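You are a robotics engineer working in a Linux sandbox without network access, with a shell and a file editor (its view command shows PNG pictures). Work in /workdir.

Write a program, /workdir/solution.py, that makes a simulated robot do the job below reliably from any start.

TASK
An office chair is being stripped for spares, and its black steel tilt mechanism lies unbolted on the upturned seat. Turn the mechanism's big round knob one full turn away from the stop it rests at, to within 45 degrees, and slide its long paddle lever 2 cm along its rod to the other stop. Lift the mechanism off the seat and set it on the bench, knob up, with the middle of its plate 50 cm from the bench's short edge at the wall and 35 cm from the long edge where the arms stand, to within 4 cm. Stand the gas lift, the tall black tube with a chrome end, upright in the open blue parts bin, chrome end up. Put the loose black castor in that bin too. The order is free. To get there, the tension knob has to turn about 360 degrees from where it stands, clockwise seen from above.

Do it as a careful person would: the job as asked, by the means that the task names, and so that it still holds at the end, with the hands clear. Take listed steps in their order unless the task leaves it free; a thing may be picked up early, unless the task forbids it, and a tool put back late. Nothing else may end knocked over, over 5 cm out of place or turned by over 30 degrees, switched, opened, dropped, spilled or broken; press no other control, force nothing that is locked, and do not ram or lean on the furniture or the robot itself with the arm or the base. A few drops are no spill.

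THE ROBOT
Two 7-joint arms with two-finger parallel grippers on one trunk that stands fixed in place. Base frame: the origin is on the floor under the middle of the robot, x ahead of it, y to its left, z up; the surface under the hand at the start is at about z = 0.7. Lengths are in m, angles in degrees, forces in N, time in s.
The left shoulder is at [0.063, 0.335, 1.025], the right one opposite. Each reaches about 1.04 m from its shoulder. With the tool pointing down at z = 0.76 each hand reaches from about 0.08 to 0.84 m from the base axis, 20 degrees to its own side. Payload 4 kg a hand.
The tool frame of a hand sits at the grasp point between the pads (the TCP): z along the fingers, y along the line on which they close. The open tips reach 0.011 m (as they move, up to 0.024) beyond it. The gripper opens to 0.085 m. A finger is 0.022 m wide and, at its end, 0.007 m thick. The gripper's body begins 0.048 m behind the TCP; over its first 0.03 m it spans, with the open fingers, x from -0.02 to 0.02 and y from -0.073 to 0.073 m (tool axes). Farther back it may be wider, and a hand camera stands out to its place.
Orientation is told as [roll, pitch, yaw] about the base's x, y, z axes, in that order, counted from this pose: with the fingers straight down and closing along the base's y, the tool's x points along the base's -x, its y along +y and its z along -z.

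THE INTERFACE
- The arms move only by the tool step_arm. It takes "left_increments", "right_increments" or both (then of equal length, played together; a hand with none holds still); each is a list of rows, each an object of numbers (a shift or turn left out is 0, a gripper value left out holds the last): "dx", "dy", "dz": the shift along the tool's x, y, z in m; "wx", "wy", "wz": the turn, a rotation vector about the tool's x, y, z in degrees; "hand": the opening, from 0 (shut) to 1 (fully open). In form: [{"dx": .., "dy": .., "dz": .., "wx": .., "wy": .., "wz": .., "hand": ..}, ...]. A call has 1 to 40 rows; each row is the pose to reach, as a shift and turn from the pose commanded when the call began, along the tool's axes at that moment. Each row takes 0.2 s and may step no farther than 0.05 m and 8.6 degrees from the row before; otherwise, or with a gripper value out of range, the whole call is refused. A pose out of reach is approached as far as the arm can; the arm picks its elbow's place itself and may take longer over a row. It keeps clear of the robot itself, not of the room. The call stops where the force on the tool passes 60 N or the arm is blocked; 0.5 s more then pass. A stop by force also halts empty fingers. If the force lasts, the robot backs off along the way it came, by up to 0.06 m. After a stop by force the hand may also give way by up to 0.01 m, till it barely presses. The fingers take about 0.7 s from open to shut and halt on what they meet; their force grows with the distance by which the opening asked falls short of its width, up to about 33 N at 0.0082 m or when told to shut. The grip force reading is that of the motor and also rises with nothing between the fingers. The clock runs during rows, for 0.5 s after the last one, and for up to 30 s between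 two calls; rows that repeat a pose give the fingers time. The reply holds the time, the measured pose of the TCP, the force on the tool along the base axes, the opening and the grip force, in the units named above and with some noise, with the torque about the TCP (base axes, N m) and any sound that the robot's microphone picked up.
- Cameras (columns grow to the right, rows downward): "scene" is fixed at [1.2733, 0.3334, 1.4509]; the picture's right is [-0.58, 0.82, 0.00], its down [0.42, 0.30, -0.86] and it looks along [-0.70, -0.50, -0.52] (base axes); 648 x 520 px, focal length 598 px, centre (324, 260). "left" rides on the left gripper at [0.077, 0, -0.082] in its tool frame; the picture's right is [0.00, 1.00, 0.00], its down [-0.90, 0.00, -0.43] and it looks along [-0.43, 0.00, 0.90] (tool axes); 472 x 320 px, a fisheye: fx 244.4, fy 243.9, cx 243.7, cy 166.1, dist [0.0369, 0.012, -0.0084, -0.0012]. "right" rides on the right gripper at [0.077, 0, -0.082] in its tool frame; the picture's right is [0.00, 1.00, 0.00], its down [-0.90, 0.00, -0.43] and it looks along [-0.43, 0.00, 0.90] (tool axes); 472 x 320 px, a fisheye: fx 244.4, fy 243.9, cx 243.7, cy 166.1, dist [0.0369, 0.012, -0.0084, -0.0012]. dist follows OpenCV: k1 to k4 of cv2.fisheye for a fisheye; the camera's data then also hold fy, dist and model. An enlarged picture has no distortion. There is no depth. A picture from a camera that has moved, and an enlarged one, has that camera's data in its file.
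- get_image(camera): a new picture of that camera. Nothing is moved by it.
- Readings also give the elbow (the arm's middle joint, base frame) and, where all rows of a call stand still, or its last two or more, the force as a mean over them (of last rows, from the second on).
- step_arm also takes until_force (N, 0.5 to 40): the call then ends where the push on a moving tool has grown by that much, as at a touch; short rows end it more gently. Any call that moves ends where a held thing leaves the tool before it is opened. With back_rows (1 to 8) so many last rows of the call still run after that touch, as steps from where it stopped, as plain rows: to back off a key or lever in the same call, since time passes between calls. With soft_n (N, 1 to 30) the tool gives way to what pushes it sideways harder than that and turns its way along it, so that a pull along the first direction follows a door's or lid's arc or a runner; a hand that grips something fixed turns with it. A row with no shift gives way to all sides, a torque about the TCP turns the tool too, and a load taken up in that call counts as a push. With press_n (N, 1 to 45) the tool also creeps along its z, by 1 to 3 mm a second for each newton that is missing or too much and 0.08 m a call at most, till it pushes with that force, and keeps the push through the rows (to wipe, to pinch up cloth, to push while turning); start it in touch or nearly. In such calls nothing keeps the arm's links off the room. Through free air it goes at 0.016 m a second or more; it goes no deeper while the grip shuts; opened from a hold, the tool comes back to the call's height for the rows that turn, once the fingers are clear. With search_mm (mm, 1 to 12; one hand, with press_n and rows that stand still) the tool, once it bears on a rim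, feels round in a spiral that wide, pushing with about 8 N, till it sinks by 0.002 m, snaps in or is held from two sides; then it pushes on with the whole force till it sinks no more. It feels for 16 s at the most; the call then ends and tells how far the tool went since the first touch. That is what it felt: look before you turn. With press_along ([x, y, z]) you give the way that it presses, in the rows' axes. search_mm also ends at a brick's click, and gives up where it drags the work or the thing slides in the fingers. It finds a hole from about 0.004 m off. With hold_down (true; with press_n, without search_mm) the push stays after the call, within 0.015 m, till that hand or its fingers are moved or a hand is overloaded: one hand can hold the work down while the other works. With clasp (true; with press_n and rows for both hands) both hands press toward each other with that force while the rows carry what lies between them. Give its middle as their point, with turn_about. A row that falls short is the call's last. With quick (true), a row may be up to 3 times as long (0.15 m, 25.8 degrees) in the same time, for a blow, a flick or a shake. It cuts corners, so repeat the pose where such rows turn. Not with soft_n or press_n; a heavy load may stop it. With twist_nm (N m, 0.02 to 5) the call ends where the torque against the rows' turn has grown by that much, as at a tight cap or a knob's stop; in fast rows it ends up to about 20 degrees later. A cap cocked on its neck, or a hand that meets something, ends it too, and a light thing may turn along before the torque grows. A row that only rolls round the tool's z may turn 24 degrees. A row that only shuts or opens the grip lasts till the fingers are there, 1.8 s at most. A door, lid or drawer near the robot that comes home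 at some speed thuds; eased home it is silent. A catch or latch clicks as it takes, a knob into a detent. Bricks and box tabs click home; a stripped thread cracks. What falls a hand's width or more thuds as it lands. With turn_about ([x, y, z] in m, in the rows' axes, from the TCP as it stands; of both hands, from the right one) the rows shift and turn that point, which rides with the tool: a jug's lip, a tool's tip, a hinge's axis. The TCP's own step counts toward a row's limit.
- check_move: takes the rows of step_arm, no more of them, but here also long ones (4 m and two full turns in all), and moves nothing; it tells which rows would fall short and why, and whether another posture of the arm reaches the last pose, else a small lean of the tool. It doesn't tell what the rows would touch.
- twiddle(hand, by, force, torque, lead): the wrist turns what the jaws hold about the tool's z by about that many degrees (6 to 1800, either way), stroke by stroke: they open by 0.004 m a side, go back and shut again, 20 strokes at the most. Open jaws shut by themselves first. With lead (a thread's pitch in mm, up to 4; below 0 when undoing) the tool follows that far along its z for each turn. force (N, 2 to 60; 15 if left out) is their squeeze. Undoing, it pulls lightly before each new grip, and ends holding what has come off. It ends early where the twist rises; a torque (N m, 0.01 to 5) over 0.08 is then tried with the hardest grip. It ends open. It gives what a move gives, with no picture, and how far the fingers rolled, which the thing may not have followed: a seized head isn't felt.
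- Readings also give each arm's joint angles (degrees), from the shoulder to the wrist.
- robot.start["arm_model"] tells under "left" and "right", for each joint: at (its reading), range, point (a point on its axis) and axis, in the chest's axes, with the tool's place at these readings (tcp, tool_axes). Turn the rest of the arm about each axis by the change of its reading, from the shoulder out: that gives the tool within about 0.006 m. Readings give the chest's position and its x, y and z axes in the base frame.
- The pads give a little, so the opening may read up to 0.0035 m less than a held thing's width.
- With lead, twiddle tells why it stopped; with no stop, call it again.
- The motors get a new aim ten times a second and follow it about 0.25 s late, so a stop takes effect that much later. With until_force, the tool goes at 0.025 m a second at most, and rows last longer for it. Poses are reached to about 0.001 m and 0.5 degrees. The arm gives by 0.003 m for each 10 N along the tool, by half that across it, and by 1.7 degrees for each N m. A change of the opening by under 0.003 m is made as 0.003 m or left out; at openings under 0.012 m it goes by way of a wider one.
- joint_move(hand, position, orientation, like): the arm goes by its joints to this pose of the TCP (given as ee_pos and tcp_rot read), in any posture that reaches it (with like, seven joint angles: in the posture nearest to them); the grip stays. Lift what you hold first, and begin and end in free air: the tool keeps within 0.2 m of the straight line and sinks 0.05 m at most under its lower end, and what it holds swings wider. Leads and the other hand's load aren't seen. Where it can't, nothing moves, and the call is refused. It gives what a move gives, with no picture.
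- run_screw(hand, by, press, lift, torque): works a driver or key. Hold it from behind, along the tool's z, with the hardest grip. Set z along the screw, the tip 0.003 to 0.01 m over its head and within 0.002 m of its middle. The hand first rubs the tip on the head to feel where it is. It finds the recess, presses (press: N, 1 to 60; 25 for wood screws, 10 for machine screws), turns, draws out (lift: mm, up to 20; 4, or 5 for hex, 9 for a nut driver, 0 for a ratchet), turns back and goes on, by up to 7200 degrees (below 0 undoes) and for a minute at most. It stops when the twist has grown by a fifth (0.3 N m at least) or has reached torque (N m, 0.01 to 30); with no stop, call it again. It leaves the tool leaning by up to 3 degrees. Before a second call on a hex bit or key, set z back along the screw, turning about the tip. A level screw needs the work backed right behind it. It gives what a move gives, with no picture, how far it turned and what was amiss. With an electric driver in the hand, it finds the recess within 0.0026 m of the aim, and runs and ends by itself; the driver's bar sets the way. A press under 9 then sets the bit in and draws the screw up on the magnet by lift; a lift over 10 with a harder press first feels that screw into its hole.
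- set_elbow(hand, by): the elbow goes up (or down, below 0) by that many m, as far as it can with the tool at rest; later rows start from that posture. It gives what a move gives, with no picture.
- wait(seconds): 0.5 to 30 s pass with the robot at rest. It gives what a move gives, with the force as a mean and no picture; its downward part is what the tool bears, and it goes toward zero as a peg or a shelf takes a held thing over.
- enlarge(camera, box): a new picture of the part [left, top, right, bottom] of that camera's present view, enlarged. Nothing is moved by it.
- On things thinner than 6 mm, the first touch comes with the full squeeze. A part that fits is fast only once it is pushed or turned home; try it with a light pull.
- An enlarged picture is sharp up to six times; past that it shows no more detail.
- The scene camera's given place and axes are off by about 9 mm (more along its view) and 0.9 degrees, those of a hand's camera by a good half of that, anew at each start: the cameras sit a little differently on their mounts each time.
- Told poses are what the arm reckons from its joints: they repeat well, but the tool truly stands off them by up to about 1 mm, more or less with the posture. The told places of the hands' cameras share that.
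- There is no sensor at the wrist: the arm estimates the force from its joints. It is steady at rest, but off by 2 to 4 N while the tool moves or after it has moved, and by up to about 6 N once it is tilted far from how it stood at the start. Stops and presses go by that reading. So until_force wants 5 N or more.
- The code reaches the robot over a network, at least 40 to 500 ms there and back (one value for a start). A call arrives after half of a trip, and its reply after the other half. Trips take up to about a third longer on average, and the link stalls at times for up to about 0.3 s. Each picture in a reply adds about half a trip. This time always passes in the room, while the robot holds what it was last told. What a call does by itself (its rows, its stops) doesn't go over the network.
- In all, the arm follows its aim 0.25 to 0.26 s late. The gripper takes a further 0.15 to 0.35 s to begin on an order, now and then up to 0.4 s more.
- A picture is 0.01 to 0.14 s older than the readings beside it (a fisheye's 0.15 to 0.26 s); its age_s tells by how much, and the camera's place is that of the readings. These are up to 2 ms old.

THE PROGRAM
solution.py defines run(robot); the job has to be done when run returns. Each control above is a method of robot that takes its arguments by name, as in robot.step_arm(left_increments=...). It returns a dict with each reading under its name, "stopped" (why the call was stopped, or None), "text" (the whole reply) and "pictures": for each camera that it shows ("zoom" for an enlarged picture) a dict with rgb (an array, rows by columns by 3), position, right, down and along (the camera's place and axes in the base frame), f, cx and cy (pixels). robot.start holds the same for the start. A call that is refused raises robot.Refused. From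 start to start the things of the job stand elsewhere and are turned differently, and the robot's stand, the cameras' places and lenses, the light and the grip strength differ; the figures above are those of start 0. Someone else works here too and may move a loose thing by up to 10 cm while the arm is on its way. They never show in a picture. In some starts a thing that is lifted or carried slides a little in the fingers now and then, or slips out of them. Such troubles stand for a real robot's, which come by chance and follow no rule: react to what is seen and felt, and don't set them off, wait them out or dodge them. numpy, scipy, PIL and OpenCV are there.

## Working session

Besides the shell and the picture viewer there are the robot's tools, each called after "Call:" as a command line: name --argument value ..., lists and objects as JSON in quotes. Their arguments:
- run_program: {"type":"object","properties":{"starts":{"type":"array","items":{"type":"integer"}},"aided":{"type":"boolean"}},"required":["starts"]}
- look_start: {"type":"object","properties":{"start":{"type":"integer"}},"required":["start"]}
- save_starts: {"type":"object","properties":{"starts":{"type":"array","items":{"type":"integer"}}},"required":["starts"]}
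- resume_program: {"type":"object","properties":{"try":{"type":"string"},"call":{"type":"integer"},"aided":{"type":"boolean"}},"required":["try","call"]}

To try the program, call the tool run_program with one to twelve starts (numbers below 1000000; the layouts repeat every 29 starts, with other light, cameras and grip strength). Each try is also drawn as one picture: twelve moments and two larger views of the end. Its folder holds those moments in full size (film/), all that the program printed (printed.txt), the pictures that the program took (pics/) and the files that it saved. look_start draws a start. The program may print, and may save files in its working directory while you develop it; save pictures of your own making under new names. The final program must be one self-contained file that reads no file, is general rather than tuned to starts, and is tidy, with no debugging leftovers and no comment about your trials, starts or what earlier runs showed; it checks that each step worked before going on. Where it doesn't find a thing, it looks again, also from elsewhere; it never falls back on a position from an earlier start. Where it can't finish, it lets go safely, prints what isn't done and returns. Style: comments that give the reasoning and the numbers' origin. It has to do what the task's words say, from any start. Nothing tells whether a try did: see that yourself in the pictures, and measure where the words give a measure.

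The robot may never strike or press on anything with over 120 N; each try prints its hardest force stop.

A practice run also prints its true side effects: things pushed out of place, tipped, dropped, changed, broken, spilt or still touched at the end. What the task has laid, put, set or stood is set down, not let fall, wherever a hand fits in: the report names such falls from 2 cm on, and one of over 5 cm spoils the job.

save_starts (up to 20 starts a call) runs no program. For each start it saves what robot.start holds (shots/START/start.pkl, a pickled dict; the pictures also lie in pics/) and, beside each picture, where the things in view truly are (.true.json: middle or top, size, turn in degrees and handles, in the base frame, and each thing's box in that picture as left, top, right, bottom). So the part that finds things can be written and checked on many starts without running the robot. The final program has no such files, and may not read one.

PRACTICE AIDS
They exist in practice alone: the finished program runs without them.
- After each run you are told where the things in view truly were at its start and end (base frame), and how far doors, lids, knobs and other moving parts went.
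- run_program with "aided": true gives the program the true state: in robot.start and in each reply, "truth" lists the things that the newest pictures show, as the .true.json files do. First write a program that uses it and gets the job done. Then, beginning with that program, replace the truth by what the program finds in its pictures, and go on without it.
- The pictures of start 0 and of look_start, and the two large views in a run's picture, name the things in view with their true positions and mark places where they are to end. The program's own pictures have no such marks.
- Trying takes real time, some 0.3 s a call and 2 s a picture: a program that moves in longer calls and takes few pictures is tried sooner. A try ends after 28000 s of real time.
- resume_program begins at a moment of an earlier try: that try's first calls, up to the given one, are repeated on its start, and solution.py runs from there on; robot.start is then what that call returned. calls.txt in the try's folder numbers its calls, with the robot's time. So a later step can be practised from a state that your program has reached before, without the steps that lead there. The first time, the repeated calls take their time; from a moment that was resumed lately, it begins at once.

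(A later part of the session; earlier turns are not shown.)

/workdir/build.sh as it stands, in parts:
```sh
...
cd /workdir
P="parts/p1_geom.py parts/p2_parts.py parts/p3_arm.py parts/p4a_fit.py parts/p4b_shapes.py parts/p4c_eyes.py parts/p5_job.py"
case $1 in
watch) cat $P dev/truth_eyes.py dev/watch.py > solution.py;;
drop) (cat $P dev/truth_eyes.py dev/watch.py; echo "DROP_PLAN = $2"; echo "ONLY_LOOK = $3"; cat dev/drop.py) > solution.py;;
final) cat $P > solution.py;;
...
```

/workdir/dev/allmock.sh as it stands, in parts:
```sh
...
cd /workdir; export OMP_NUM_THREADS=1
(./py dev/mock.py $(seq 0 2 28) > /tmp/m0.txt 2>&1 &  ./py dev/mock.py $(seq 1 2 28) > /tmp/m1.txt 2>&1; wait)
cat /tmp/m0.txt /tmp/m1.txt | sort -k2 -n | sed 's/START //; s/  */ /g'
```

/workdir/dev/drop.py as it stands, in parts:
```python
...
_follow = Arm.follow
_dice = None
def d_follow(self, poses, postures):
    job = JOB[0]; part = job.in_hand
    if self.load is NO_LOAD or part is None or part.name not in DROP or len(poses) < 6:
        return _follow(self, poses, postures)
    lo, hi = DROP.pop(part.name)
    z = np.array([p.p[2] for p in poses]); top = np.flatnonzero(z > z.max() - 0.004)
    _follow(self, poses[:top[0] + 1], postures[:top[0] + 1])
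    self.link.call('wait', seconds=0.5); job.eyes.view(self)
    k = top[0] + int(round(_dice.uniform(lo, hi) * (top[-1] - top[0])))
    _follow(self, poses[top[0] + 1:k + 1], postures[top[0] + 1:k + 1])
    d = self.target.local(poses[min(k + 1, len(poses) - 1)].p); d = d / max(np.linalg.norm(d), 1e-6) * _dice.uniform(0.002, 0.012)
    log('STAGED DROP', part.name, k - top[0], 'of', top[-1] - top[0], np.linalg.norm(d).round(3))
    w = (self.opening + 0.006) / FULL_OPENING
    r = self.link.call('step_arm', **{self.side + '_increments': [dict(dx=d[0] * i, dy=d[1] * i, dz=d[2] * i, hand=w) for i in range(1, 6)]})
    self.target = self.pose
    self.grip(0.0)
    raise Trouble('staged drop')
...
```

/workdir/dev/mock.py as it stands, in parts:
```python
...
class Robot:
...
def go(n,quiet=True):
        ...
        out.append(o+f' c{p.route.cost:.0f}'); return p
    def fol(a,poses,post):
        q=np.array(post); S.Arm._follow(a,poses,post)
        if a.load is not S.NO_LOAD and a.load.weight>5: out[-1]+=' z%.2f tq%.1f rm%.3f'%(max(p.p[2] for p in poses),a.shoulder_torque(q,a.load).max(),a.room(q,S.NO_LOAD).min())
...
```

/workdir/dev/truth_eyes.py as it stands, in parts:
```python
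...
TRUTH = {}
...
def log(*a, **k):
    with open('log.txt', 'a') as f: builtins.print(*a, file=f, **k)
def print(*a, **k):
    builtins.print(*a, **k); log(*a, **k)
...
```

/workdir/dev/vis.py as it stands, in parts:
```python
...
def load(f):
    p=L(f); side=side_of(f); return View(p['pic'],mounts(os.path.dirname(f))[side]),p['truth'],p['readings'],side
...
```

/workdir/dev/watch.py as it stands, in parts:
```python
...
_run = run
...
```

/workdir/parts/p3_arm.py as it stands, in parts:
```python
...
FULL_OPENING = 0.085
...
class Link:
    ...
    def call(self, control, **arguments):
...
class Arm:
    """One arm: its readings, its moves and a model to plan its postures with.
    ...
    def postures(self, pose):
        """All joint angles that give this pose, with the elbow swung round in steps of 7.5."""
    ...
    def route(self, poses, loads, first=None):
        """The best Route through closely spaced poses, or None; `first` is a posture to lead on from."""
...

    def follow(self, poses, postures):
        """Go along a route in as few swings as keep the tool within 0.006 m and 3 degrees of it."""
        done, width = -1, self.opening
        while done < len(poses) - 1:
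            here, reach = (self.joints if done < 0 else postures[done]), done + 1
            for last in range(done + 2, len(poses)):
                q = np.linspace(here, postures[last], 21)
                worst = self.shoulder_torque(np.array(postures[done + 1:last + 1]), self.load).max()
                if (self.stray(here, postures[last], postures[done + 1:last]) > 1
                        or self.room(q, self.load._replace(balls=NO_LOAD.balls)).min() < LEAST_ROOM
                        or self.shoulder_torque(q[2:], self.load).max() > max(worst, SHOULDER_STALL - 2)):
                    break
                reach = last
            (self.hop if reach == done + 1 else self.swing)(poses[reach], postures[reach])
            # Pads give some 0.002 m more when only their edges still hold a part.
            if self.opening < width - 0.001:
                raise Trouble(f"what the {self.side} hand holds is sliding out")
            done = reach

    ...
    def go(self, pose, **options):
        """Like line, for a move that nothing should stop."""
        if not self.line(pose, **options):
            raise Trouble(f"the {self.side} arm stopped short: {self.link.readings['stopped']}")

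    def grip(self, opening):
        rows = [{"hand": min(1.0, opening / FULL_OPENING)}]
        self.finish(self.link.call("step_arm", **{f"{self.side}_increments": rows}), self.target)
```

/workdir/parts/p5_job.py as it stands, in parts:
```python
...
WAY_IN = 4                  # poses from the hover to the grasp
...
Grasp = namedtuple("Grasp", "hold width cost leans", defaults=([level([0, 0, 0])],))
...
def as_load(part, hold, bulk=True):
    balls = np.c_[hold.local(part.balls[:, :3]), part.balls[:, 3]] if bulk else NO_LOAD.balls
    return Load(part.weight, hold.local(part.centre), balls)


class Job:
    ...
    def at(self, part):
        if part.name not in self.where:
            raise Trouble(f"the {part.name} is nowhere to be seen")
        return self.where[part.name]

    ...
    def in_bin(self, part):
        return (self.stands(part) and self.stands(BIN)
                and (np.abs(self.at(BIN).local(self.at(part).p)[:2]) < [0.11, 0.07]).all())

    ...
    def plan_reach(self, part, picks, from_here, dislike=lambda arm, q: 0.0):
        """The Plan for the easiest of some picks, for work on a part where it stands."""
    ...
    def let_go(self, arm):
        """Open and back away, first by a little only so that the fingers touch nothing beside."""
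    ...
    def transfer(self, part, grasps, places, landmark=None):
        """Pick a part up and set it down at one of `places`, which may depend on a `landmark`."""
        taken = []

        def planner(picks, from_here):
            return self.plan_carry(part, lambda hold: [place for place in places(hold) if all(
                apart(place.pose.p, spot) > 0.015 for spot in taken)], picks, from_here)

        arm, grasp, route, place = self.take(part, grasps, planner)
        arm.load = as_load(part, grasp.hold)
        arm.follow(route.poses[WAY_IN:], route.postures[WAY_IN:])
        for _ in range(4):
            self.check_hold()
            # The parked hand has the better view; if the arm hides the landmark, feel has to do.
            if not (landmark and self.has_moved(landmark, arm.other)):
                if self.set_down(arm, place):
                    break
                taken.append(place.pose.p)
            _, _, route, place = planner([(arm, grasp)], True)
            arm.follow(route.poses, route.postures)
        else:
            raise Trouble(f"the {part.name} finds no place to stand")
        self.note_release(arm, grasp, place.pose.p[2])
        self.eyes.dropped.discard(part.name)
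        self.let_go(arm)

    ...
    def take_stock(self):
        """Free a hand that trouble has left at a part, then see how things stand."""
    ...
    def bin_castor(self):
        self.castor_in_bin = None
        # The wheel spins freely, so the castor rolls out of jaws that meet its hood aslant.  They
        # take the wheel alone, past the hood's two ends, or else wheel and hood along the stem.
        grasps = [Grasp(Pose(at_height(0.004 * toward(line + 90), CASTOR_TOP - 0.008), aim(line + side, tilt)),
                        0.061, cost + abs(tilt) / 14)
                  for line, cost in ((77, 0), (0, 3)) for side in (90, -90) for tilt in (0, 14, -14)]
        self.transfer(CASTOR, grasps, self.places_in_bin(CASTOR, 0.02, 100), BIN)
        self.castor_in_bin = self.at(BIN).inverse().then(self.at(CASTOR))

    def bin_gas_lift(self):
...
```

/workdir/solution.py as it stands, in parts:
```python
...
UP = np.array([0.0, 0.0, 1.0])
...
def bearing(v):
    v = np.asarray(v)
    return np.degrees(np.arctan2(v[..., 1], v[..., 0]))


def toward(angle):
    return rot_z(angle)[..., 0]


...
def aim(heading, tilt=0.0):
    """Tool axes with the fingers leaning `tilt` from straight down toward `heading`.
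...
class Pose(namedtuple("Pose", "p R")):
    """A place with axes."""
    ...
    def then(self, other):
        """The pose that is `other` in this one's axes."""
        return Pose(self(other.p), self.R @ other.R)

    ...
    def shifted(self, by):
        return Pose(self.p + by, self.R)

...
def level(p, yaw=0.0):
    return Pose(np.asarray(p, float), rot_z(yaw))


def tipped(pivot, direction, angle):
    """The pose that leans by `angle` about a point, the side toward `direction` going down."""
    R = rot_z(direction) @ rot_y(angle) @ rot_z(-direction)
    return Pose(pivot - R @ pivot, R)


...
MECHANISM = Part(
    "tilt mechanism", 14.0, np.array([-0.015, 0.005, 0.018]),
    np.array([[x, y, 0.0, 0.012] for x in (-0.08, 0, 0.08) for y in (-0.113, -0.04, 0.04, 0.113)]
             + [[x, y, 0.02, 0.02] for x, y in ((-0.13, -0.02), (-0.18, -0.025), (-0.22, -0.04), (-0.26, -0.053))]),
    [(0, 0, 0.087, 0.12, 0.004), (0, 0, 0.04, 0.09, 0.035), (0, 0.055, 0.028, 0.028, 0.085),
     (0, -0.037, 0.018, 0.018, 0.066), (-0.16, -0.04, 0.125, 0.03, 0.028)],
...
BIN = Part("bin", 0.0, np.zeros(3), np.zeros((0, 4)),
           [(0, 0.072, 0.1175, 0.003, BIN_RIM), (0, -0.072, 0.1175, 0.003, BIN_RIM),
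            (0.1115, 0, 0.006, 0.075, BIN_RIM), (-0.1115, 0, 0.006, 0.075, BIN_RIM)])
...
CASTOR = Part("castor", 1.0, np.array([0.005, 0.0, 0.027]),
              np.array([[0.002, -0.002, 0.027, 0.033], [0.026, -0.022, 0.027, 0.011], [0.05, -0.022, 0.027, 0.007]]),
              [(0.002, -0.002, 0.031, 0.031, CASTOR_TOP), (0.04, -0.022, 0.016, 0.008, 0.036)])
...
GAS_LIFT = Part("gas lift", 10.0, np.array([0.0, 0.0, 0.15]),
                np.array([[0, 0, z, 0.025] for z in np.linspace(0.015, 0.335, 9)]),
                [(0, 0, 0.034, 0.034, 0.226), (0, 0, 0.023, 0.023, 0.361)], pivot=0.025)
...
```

```bash
cd /workdir && python3 - <<'E'
def rep(a,b):
    global s
    assert s.count(a)==1,a
    s=s.replace(a,b)
p='parts/p3_arm.py'; s=open(p).read()
rep('''    def follow(self, poses, postures):
        """Go along a route in as few swings as keep the tool within 0.006 m and 3 degrees of it."""
        done, width = -1, self.opening
''','''    def follow(self, poses, postures, width=0.0):
        """Go along a route in as few swings as keep the tool within 0.006 m and 3 degrees of it.

        width: what the jaws read while they have a good hold of their load.
        """
        done = -1
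''')
open(p,'w').write(s)
p='parts/p5_job.py'; s=open(p).read()
rep('''        arm.load = as_load(part, grasp.hold)
        arm.follow(route.poses[WAY_IN:], route.postures[WAY_IN:])
''','''        arm.load, width = as_load(part, grasp.hold), min(arm.opening, grasp.width)
        arm.follow(route.poses[WAY_IN:], route.postures[WAY_IN:], width)
''')
rep('''            _, _, route, place = planner([(arm, grasp)], True)
            arm.follow(route.poses, route.postures)
''','''            _, _, route, place = planner([(arm, grasp)], True)
            arm.follow(route.poses, route.postures, width)
''')
rep("0.061, cost + abs","0.06, cost + abs")
open(p,'w').write(s)
for p in ('dev/mock.py',):
    s=open(p).read()
    rep("def fol(a,poses,post):","def fol(a,poses,post,w=0):"); rep("S.Arm._follow(a,poses,post)","S.Arm._follow(a,poses,post,w)")
    open(p,'w').write(s)
p='dev/drop.py'; s=open(p).read()
rep("def d_follow(self, poses, postures):","def d_follow(self, poses, postures, width=0):"); rep("return _follow(self, poses, postures)","return _follow(self, poses, postures, width)")
open(p,'w').write(s)
E
cat > dev/stage.py <<'E'


# ---- dev only: topple the gas lift on purpose / falsify beliefs, to practise the recovery
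def stage_lie(job, dice):
    job.take_stock(); g = job.at(GAS_LIFT)
    job.in_hand = GAS_LIFT
    for heading in dice.permutation(np.arange(-20, 141, 10)):
        grasp = Grasp(Pose(0.19 * UP - 0.004 * toward(heading), aim(heading, 75)), 0.049, 0)
        try: job.plan_reach(GAS_LIFT, [(job.right, grasp)], False); break
        except Trouble: pass
    arm = job.take(GAS_LIFT, [grasp], partial(job.plan_reach, GAS_LIFT)).arm
    g = job.at(GAS_LIFT); t = arm.target; log('STAGE heading', heading)
    for a in (8, 16, 24): arm.go(tipped(g.p + 0.025 * toward(heading), heading, a).then(t).shifted(0.002 * UP))
    arm.grip(FULL_OPENING); job.link.call('wait', seconds=2); job.let_go(arm); job.eyes.dropped.add(GAS_LIFT.name)
    for _ in range(3):
        job.take_stock()
        if job.in_bin(GAS_LIFT): return print('in bin')
        if GAS_LIFT.name in job.where: p = job.at(GAS_LIFT); print('sees', p.p.round(3), f'tilt {p.tilt:.0f} toward {bearing(p.R[:, 2]):.0f}')
        try: job.bin_gas_lift()
        except Trouble as e: print(e)
    job.take_stock(); print('in bin' if job.in_bin(GAS_LIFT) else 'FAILED')
def stage_move(dice):
    _take = Job.take; done = set()
    def take(job, part, grasps, planner):
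        if part.name not in done:
            done.add(part.name)
            for other in [part] + ([BIN] if part is CASTOR else []):
                p = job.at(other); d = dice.uniform(0.05, 0.1) * toward(dice.uniform(0, 360)) * (0.5 if other is MECHANISM else 1)
                job.where[other.name] = level(p.p + d, p.yaw + dice.uniform(-20, 20) * (other is not GAS_LIFT)); print('falsified', other.name, d.round(3))
        return _take(job, part, grasps, planner)
    Job.take = take
def run(robot):
    for t in robot.start.get('truth') or []: TRUTH[t['name']] = t
    dice = np.random.default_rng(int(abs(robot.start['pictures']['left']['rgb'].astype(int).sum())))
    if MODE == 'lie': stage_lie(Job(robot), dice)
    else: stage_move(dice); _run(robot)
    log(f'END cpu {time.process_time():.0f}')
E
sed -i 's#^final)#stage) (cat $P dev/truth_eyes.py dev/watch.py; echo "MODE = \\"$2\\""; cat dev/stage.py) > solution.py;;\nfinal)#' build.sh; ./build.sh stage lie; tail -3 build.sh
```

```text
final) cat $P > solution.py;;
esac
python3 -m py_compile solution.py
```

Call:
run_program --starts '[1,2,3,4,5,6]' --aided true

```text
start 1: the program ran to its end; ended at 227 s after 61 calls; force stops 0; side effects: spare gas lift tipped; castor tub was pushed out of place; spare gas lift was dropped, not set down; picture: runs/023_start1/film.png
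truly, at the start (base frame, m): tension knob middle [0.874, -0.121, 0.823], turned to 0.0 degrees (shut 0.0, open 720.0); tilt lock lever middle [0.676, -0.212, 0.776], slid to 0.0 (shut 0.0, open 0.02); tilt mechanism middle [0.874, -0.177, 0.792], turned -90.0 degrees; assembly bench top [0.638, 0.2, 0.7], turned -90.0 degrees; spare gas lift middle [0.532, -0.324, 0.872], turned 149.0 degrees; blue parts bin middle [0.449, -0.128, 0.762], turned 20.0 degrees; spare castor middle [0.406, 0.153, 0.727], turned -90.0 degrees; valve button of the spare gas lift middle [0.532, -0.324, 1.049], slid to -0.0 (shut 0.0, open 0.003); spare castor wheel middle [0.437, 0.15, 0.727], turned to 0.0 degrees (shut 0.0, open 360.0)
truly, at the end (base frame, m): tension knob middle [0.874, -0.121, 0.823], turned to 0.0 degrees (shut 0.0, open 720.0); tilt lock lever middle [0.676, -0.212, 0.776], slid to 0.0 (shut 0.0, open 0.02); tilt mechanism middle [0.874, -0.177, 0.792], turned -90.0 degrees; assembly bench top [0.638, 0.2, 0.7], turned -90.0 degrees; spare gas lift middle [0.588, -0.173, 0.755], turned -65.0 degrees; blue parts bin middle [0.466, 0.023, 0.762], turned 47.0 degrees; spare castor middle [0.403, 0.177, 0.727], turned -75.0 degrees
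truly, parts that move: tension knob turns from 0 (shut) to 720 (open) degrees: 0 at the start, 0 to 0 on the way, 0 at the end; tilt lock lever slides from 0 (shut) to 20 (open) mm: 0 at the start, 0 to 0 on the way, 0 at the end; valve button of the spare gas lift slides from 0 (shut) to 3 (open) mm: -0 at the start, -0 to -0 on the way, -0 at the end; spare castor wheel turns from 0 (shut) to 360 (open) degrees: 0 at the start, 0 to 0 on the way, 0 at the end
sees [ 0.594 -0.347  0.724] tilt 80 toward 92
there is no free way to carry the gas lift
sees [ 0.594 -0.347  0.724] tilt 80 toward 92
there is no free way to carry the gas lift
sees [ 0.595 -0.339  0.723] tilt 81 toward 92
there is no free way to carry the gas lift
FAILED

start 2: the program ran to its end; ended at 245 s after 60 calls; force stops 0; side effects: spare gas lift tipped; spare gas lift was dropped, not set down; spare gas lift was let fall 14 cm into its place; picture: runs/023_start2/film.png
truly, at the start (base frame, m): tension knob middle [0.924, -0.122, 0.823], turned to 0.0 degrees (shut 0.0, open 720.0); tilt lock lever middle [0.726, -0.212, 0.776], slid to 0.0 (shut 0.0, open 0.02); tilt mechanism middle [0.924, -0.177, 0.792], turned -90.0 degrees; assembly bench top [0.688, 0.2, 0.7], turned -90.0 degrees; spare gas lift middle [0.574, -0.327, 0.872], turned -57.0 degrees; blue parts bin middle [0.438, -0.141, 0.762], turned -118.0 degrees; spare castor middle [0.456, 0.153, 0.727], turned -90.0 degrees; valve button of the spare gas lift middle [0.574, -0.327, 1.049], slid to -0.0 (shut 0.0, open 0.003)
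truly, at the end (base frame, m): tension knob middle [0.924, -0.122, 0.823], turned to 0.0 degrees (shut 0.0, open 720.0); tilt lock lever middle [0.726, -0.212, 0.776], slid to 0.0 (shut 0.0, open 0.02); tilt mechanism middle [0.924, -0.177, 0.792], turned -90.0 degrees; assembly bench top [0.688, 0.2, 0.7], turned -90.0 degrees; spare gas lift middle [0.612, -0.142, 0.725], turned -11.0 degrees; blue parts bin middle [0.438, -0.141, 0.762], turned -118.0 degrees; spare castor middle [0.456, 0.153, 0.727], turned -90.0 degrees
truly, parts that move: tension knob turns from 0 (shut) to 720 (open) degrees: 0 at the start, 0 to 0 on the way, 0 at the end; tilt lock lever slides from 0 (shut) to 20 (open) mm: 0 at the start, 0 to 0 on the way, 0 at the end; valve button of the spare gas lift slides from 0 (shut) to 3 (open) mm: -0 at the start, -0 to -0 on the way, -0 at the end; spare castor wheel turns from 0 (shut) to 360 (open) degrees: 0 at the start, 0 to 0 on the way, 0 at the end
sees [ 0.577 -0.31   0.724] tilt 88 toward 78
there is no free way to carry the gas lift
sees [ 0.577 -0.31   0.725] tilt 88 toward 78
there is no free way to carry the gas lift
sees [ 0.577 -0.31   0.725] tilt 88 toward 78
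there is no free way to carry the gas lift
FAILED

start 3: the program ran to its end; ended at 233 s after 64 calls; force stops 0; side effects: spare gas lift tipped; spare gas lift was dropped, not set down; spare gas lift was let fall 14 cm into its place; picture: runs/023_start3/film.png
truly, at the start (base frame, m): tension knob middle [0.874, -0.172, 0.823], turned to 0.0 degrees (shut 0.0, open 720.0); tilt lock lever middle [0.676, -0.262, 0.776], slid to 0.0 (shut 0.0, open 0.02); tilt mechanism middle [0.874, -0.227, 0.792], turned -90.0 degrees; assembly bench top [0.638, 0.15, 0.7], turned -90.0 degrees; spare gas lift middle [0.523, -0.448, 0.872], turned -172.0 degrees; blue parts bin middle [0.429, -0.129, 0.762], turned -113.0 degrees; spare castor middle [0.406, 0.103, 0.727], turned -90.0 degrees; valve button of the spare gas lift middle [0.523, -0.448, 1.049], slid to -0.0 (shut 0.0, open 0.003)
truly, at the end (base frame, m): tension knob middle [0.874, -0.172, 0.823], turned to 0.0 degrees (shut 0.0, open 720.0); tilt lock lever middle [0.676, -0.262, 0.776], slid to 0.0 (shut 0.0, open 0.02); tilt mechanism middle [0.874, -0.227, 0.792], turned -90.0 degrees; assembly bench top [0.638, 0.15, 0.7], turned -90.0 degrees; spare gas lift middle [0.557, -0.267, 0.725], turned 169.0 degrees; blue parts bin middle [0.429, -0.129, 0.762], turned -113.0 degrees; spare castor middle [0.406, 0.103, 0.727], turned -90.0 degrees
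truly, parts that move: tension knob turns from 0 (shut) to 720 (open) degrees: 0 at the start, 0 to 0 on the way, 0 at the end; tilt lock lever slides from 0 (shut) to 20 (open) mm: 0 at the start, 0 to 0 on the way, 0 at the end; valve button of the spare gas lift slides from 0 (shut) to 3 (open) mm: -0 at the start, -0 to -0 on the way, -0 at the end
sees [ 0.529 -0.433  0.725] tilt 87 toward 84
there is no free way to carry the gas lift
sees [ 0.529 -0.434  0.725] tilt 87 toward 84
there is no free way to carry the gas lift
sees [ 0.516 -0.444  0.724] tilt 90 toward 82
there is no free way to carry the gas lift
FAILED

start 4: the program ran to its end; ended at 241 s after 62 calls; force stops 0; side effects: spare gas lift tipped; spare gas lift was dropped, not set down; spare gas lift was let fall 12 cm into its place; picture: runs/023_start4/film.png
truly, at the start (base frame, m): tension knob middle [0.924, -0.172, 0.823], turned to 0.0 degrees (shut 0.0, open 720.0); tilt lock lever middle [0.726, -0.262, 0.776], slid to 0.0 (shut 0.0, open 0.02); tilt mechanism middle [0.924, -0.227, 0.792], turned -90.0 degrees; assembly bench top [0.688, 0.15, 0.7], turned -90.0 degrees; spare gas lift middle [0.505, -0.453, 0.872], turned -38.0 degrees; blue parts bin middle [0.4, -0.265, 0.762], turned -98.0 degrees; spare castor middle [0.456, 0.103, 0.727], turned -90.0 degrees; valve button of the spare gas lift middle [0.505, -0.453, 1.049], slid to -0.0 (shut 0.0, open 0.003)
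truly, at the end (base frame, m): tension knob middle [0.922, -0.172, 0.822], turned to 0.0 degrees (shut 0.0, open 720.0); tilt lock lever middle [0.723, -0.26, 0.776], slid to 0.0002 (shut 0.0, open 0.02); tilt mechanism middle [0.922, -0.227, 0.792], turned -91.0 degrees; assembly bench top [0.688, 0.15, 0.7], turned -90.0 degrees; spare gas lift middle [0.583, -0.288, 0.749], turned 166.0 degrees; blue parts bin middle [0.398, -0.263, 0.762], turned -98.0 degrees; spare castor middle [0.456, 0.103, 0.727], turned -90.0 degrees
truly, parts that move: tension knob turns from 0 (shut) to 720 (open) degrees: 0 at the start, 0 to 0 on the way, 0 at the end; tilt lock lever slides from 0 (shut) to 20 (open) mm: 0 at the start, 0 to 0.2 on the way, 0.2 at the end; valve button of the spare gas lift slides from 0 (shut) to 3 (open) mm: -0 at the start, -0 to -0 on the way, -0 at the end
sees [ 0.478 -0.414  0.724] tilt 81 toward 50
there is no free way to carry the gas lift
sees [ 0.477 -0.414  0.724] tilt 81 toward 50
there is no free way to carry the gas lift
sees [ 0.477 -0.417  0.724] tilt 87 toward 48
there is no free way to carry the gas lift
FAILED

start 5: the program ran to its end; ended at 223 s after 60 calls; force stops 0; side effects: spare gas lift tipped; castor tub was pushed out of place; spare gas lift was dropped, not set down; picture: runs/023_start5/film.png
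truly, at the start (base frame, m): tension knob middle [0.874, -0.122, 0.823], turned to 0.0 degrees (shut 0.0, open 720.0); tilt lock lever middle [0.676, -0.212, 0.776], slid to 0.0 (shut 0.0, open 0.02); tilt mechanism middle [0.874, -0.177, 0.792], turned -90.0 degrees; assembly bench top [0.638, 0.2, 0.7], turned -90.0 degrees; spare gas lift middle [0.515, -0.281, 0.872], turned 127.0 degrees; blue parts bin middle [0.443, -0.122, 0.762], turned -96.0 degrees; spare castor middle [0.406, 0.153, 0.727], turned -90.0 degrees; valve button of the spare gas lift middle [0.515, -0.281, 1.049], slid to -0.0 (shut 0.0, open 0.003); spare castor wheel middle [0.438, 0.15, 0.727], turned to 0.0 degrees (shut 0.0, open 360.0)
truly, at the end (base frame, m): tension knob middle [0.874, -0.122, 0.823], turned to 0.0 degrees (shut 0.0, open 720.0); tilt lock lever middle [0.676, -0.212, 0.776], slid to 0.0 (shut 0.0, open 0.02); tilt mechanism middle [0.874, -0.177, 0.792], turned -90.0 degrees; assembly bench top [0.638, 0.2, 0.7], turned -90.0 degrees; spare gas lift middle [0.585, -0.102, 0.725], turned 164.0 degrees; blue parts bin middle [0.416, 0.015, 0.762], turned -55.0 degrees; spare castor middle [0.403, 0.173, 0.727], turned -58.0 degrees
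truly, parts that move: tension knob turns from 0 (shut) to 720 (open) degrees: 0 at the start, 0 to 0 on the way, 0 at the end; tilt lock lever slides from 0 (shut) to 20 (open) mm: 0 at the start, 0 to 0 on the way, 0 at the end; valve button of the spare gas lift slides from 0 (shut) to 3 (open) mm: -0 at the start, -0 to -0 on the way, -0 at the end; spare castor wheel turns from 0 (shut) to 360 (open) degrees: 0 at the start, -2 to 0 on the way, -1.4 at the end
sees [ 0.538 -0.27   0.726] tilt 90 toward 74
there is no free way to carry the gas lift
sees [ 0.538 -0.27   0.727] tilt 90 toward 74
there is no free way to carry the gas lift
sees [ 0.538 -0.269  0.726] tilt 90 toward 74
there is no free way to carry the gas lift
FAILED

start 6: the program ran to its end; ended at 235 s after 60 calls; force stops 0; side effects: spare gas lift tipped; castor tub was pushed out of place; spare gas lift was dropped, not set down; spare gas lift was let fall 14 cm into its place; picture: runs/023_start6/film.png
truly, at the start (base frame, m): tension knob middle [0.824, -0.172, 0.823], turned to 0.0 degrees (shut 0.0, open 720.0); tilt lock lever middle [0.626, -0.262, 0.776], slid to 0.0 (shut 0.0, open 0.02); tilt mechanism middle [0.824, -0.227, 0.792], turned -90.0 degrees; assembly bench top [0.588, 0.15, 0.7], turned -90.0 degrees; spare gas lift middle [0.324, -0.343, 0.872], turned -95.0 degrees; blue parts bin middle [0.38, -0.084, 0.762], turned 180.0 degrees; spare castor middle [0.356, 0.103, 0.727], turned -90.0 degrees; valve button of the spare gas lift middle [0.324, -0.343, 1.049], slid to -0.0 (shut 0.0, open 0.003)
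truly, at the end (base frame, m): tension knob middle [0.824, -0.172, 0.823], turned to 0.0 degrees (shut 0.0, open 720.0); tilt lock lever middle [0.626, -0.262, 0.776], slid to 0.0 (shut 0.0, open 0.02); tilt mechanism middle [0.824, -0.227, 0.792], turned -90.0 degrees; assembly bench top [0.588, 0.15, 0.7], turned -90.0 degrees; spare gas lift middle [0.479, -0.244, 0.725], turned 145.0 degrees; blue parts bin middle [0.39, 0.004, 0.762], turned -165.0 degrees; spare castor middle [0.375, 0.15, 0.727], turned 3.0 degrees
truly, parts that move: tension knob turns from 0 (shut) to 720 (open) degrees: 0 at the start, 0 to 0 on the way, 0 at the end; tilt lock lever slides from 0 (shut) to 20 (open) mm: 0 at the start, 0 to 0 on the way, 0 at the end; valve button of the spare gas lift slides from 0 (shut) to 3 (open) mm: -0 at the start, -0 to -0 on the way, -0 at the end; spare castor wheel turns from 0 (shut) to 360 (open) degrees: 0 at the start, 0 to 0 on the way, 0 at the end
sees [ 0.38  -0.385  0.725] tilt 90 toward 55
there is no free way to carry the gas lift
sees [ 0.38  -0.385  0.725] tilt 90 toward 55
there is no free way to carry the gas lift
sees [ 0.38  -0.385  0.726] tilt 90 toward 55
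there is no free way to carry the gas lift
FAILED
```

```bash
cd /workdir; ls; cat build.sh; wc -l parts/*
```

```text
__pycache__
build.sh
dev
mont.py
parts
pics
pr.sh
py
runs
shots
showp.py
solution.py
sp.py
start0
tab.py
#!/bin/bash
cd /workdir
P="parts/p1_geom.py parts/p2_parts.py parts/p3_arm.py parts/p4a_fit.py parts/p4b_shapes.py parts/p4c_eyes.py parts/p5_job.py"
case $1 in
watch) cat $P dev/truth_eyes.py dev/watch.py > solution.py;;
drop) (cat $P dev/truth_eyes.py dev/watch.py; echo "DROP_PLAN = $2"; echo "ONLY_LOOK = $3"; cat dev/drop.py) > solution.py;;
stage) (cat $P dev/truth_eyes.py dev/watch.py; echo "MODE = \"$2\""; cat dev/stage.py) > solution.py;;
final) cat $P > solution.py;;
esac
python3 -m py_compile solution.py
  148 parts/p1_geom.py
   64 parts/p2_parts.py
  358 parts/p3_arm.py
  184 parts/p4a_fit.py
   65 parts/p4b_shapes.py
  306 parts/p4c_eyes.py
  538 parts/p5_job.py
 1663 total
```

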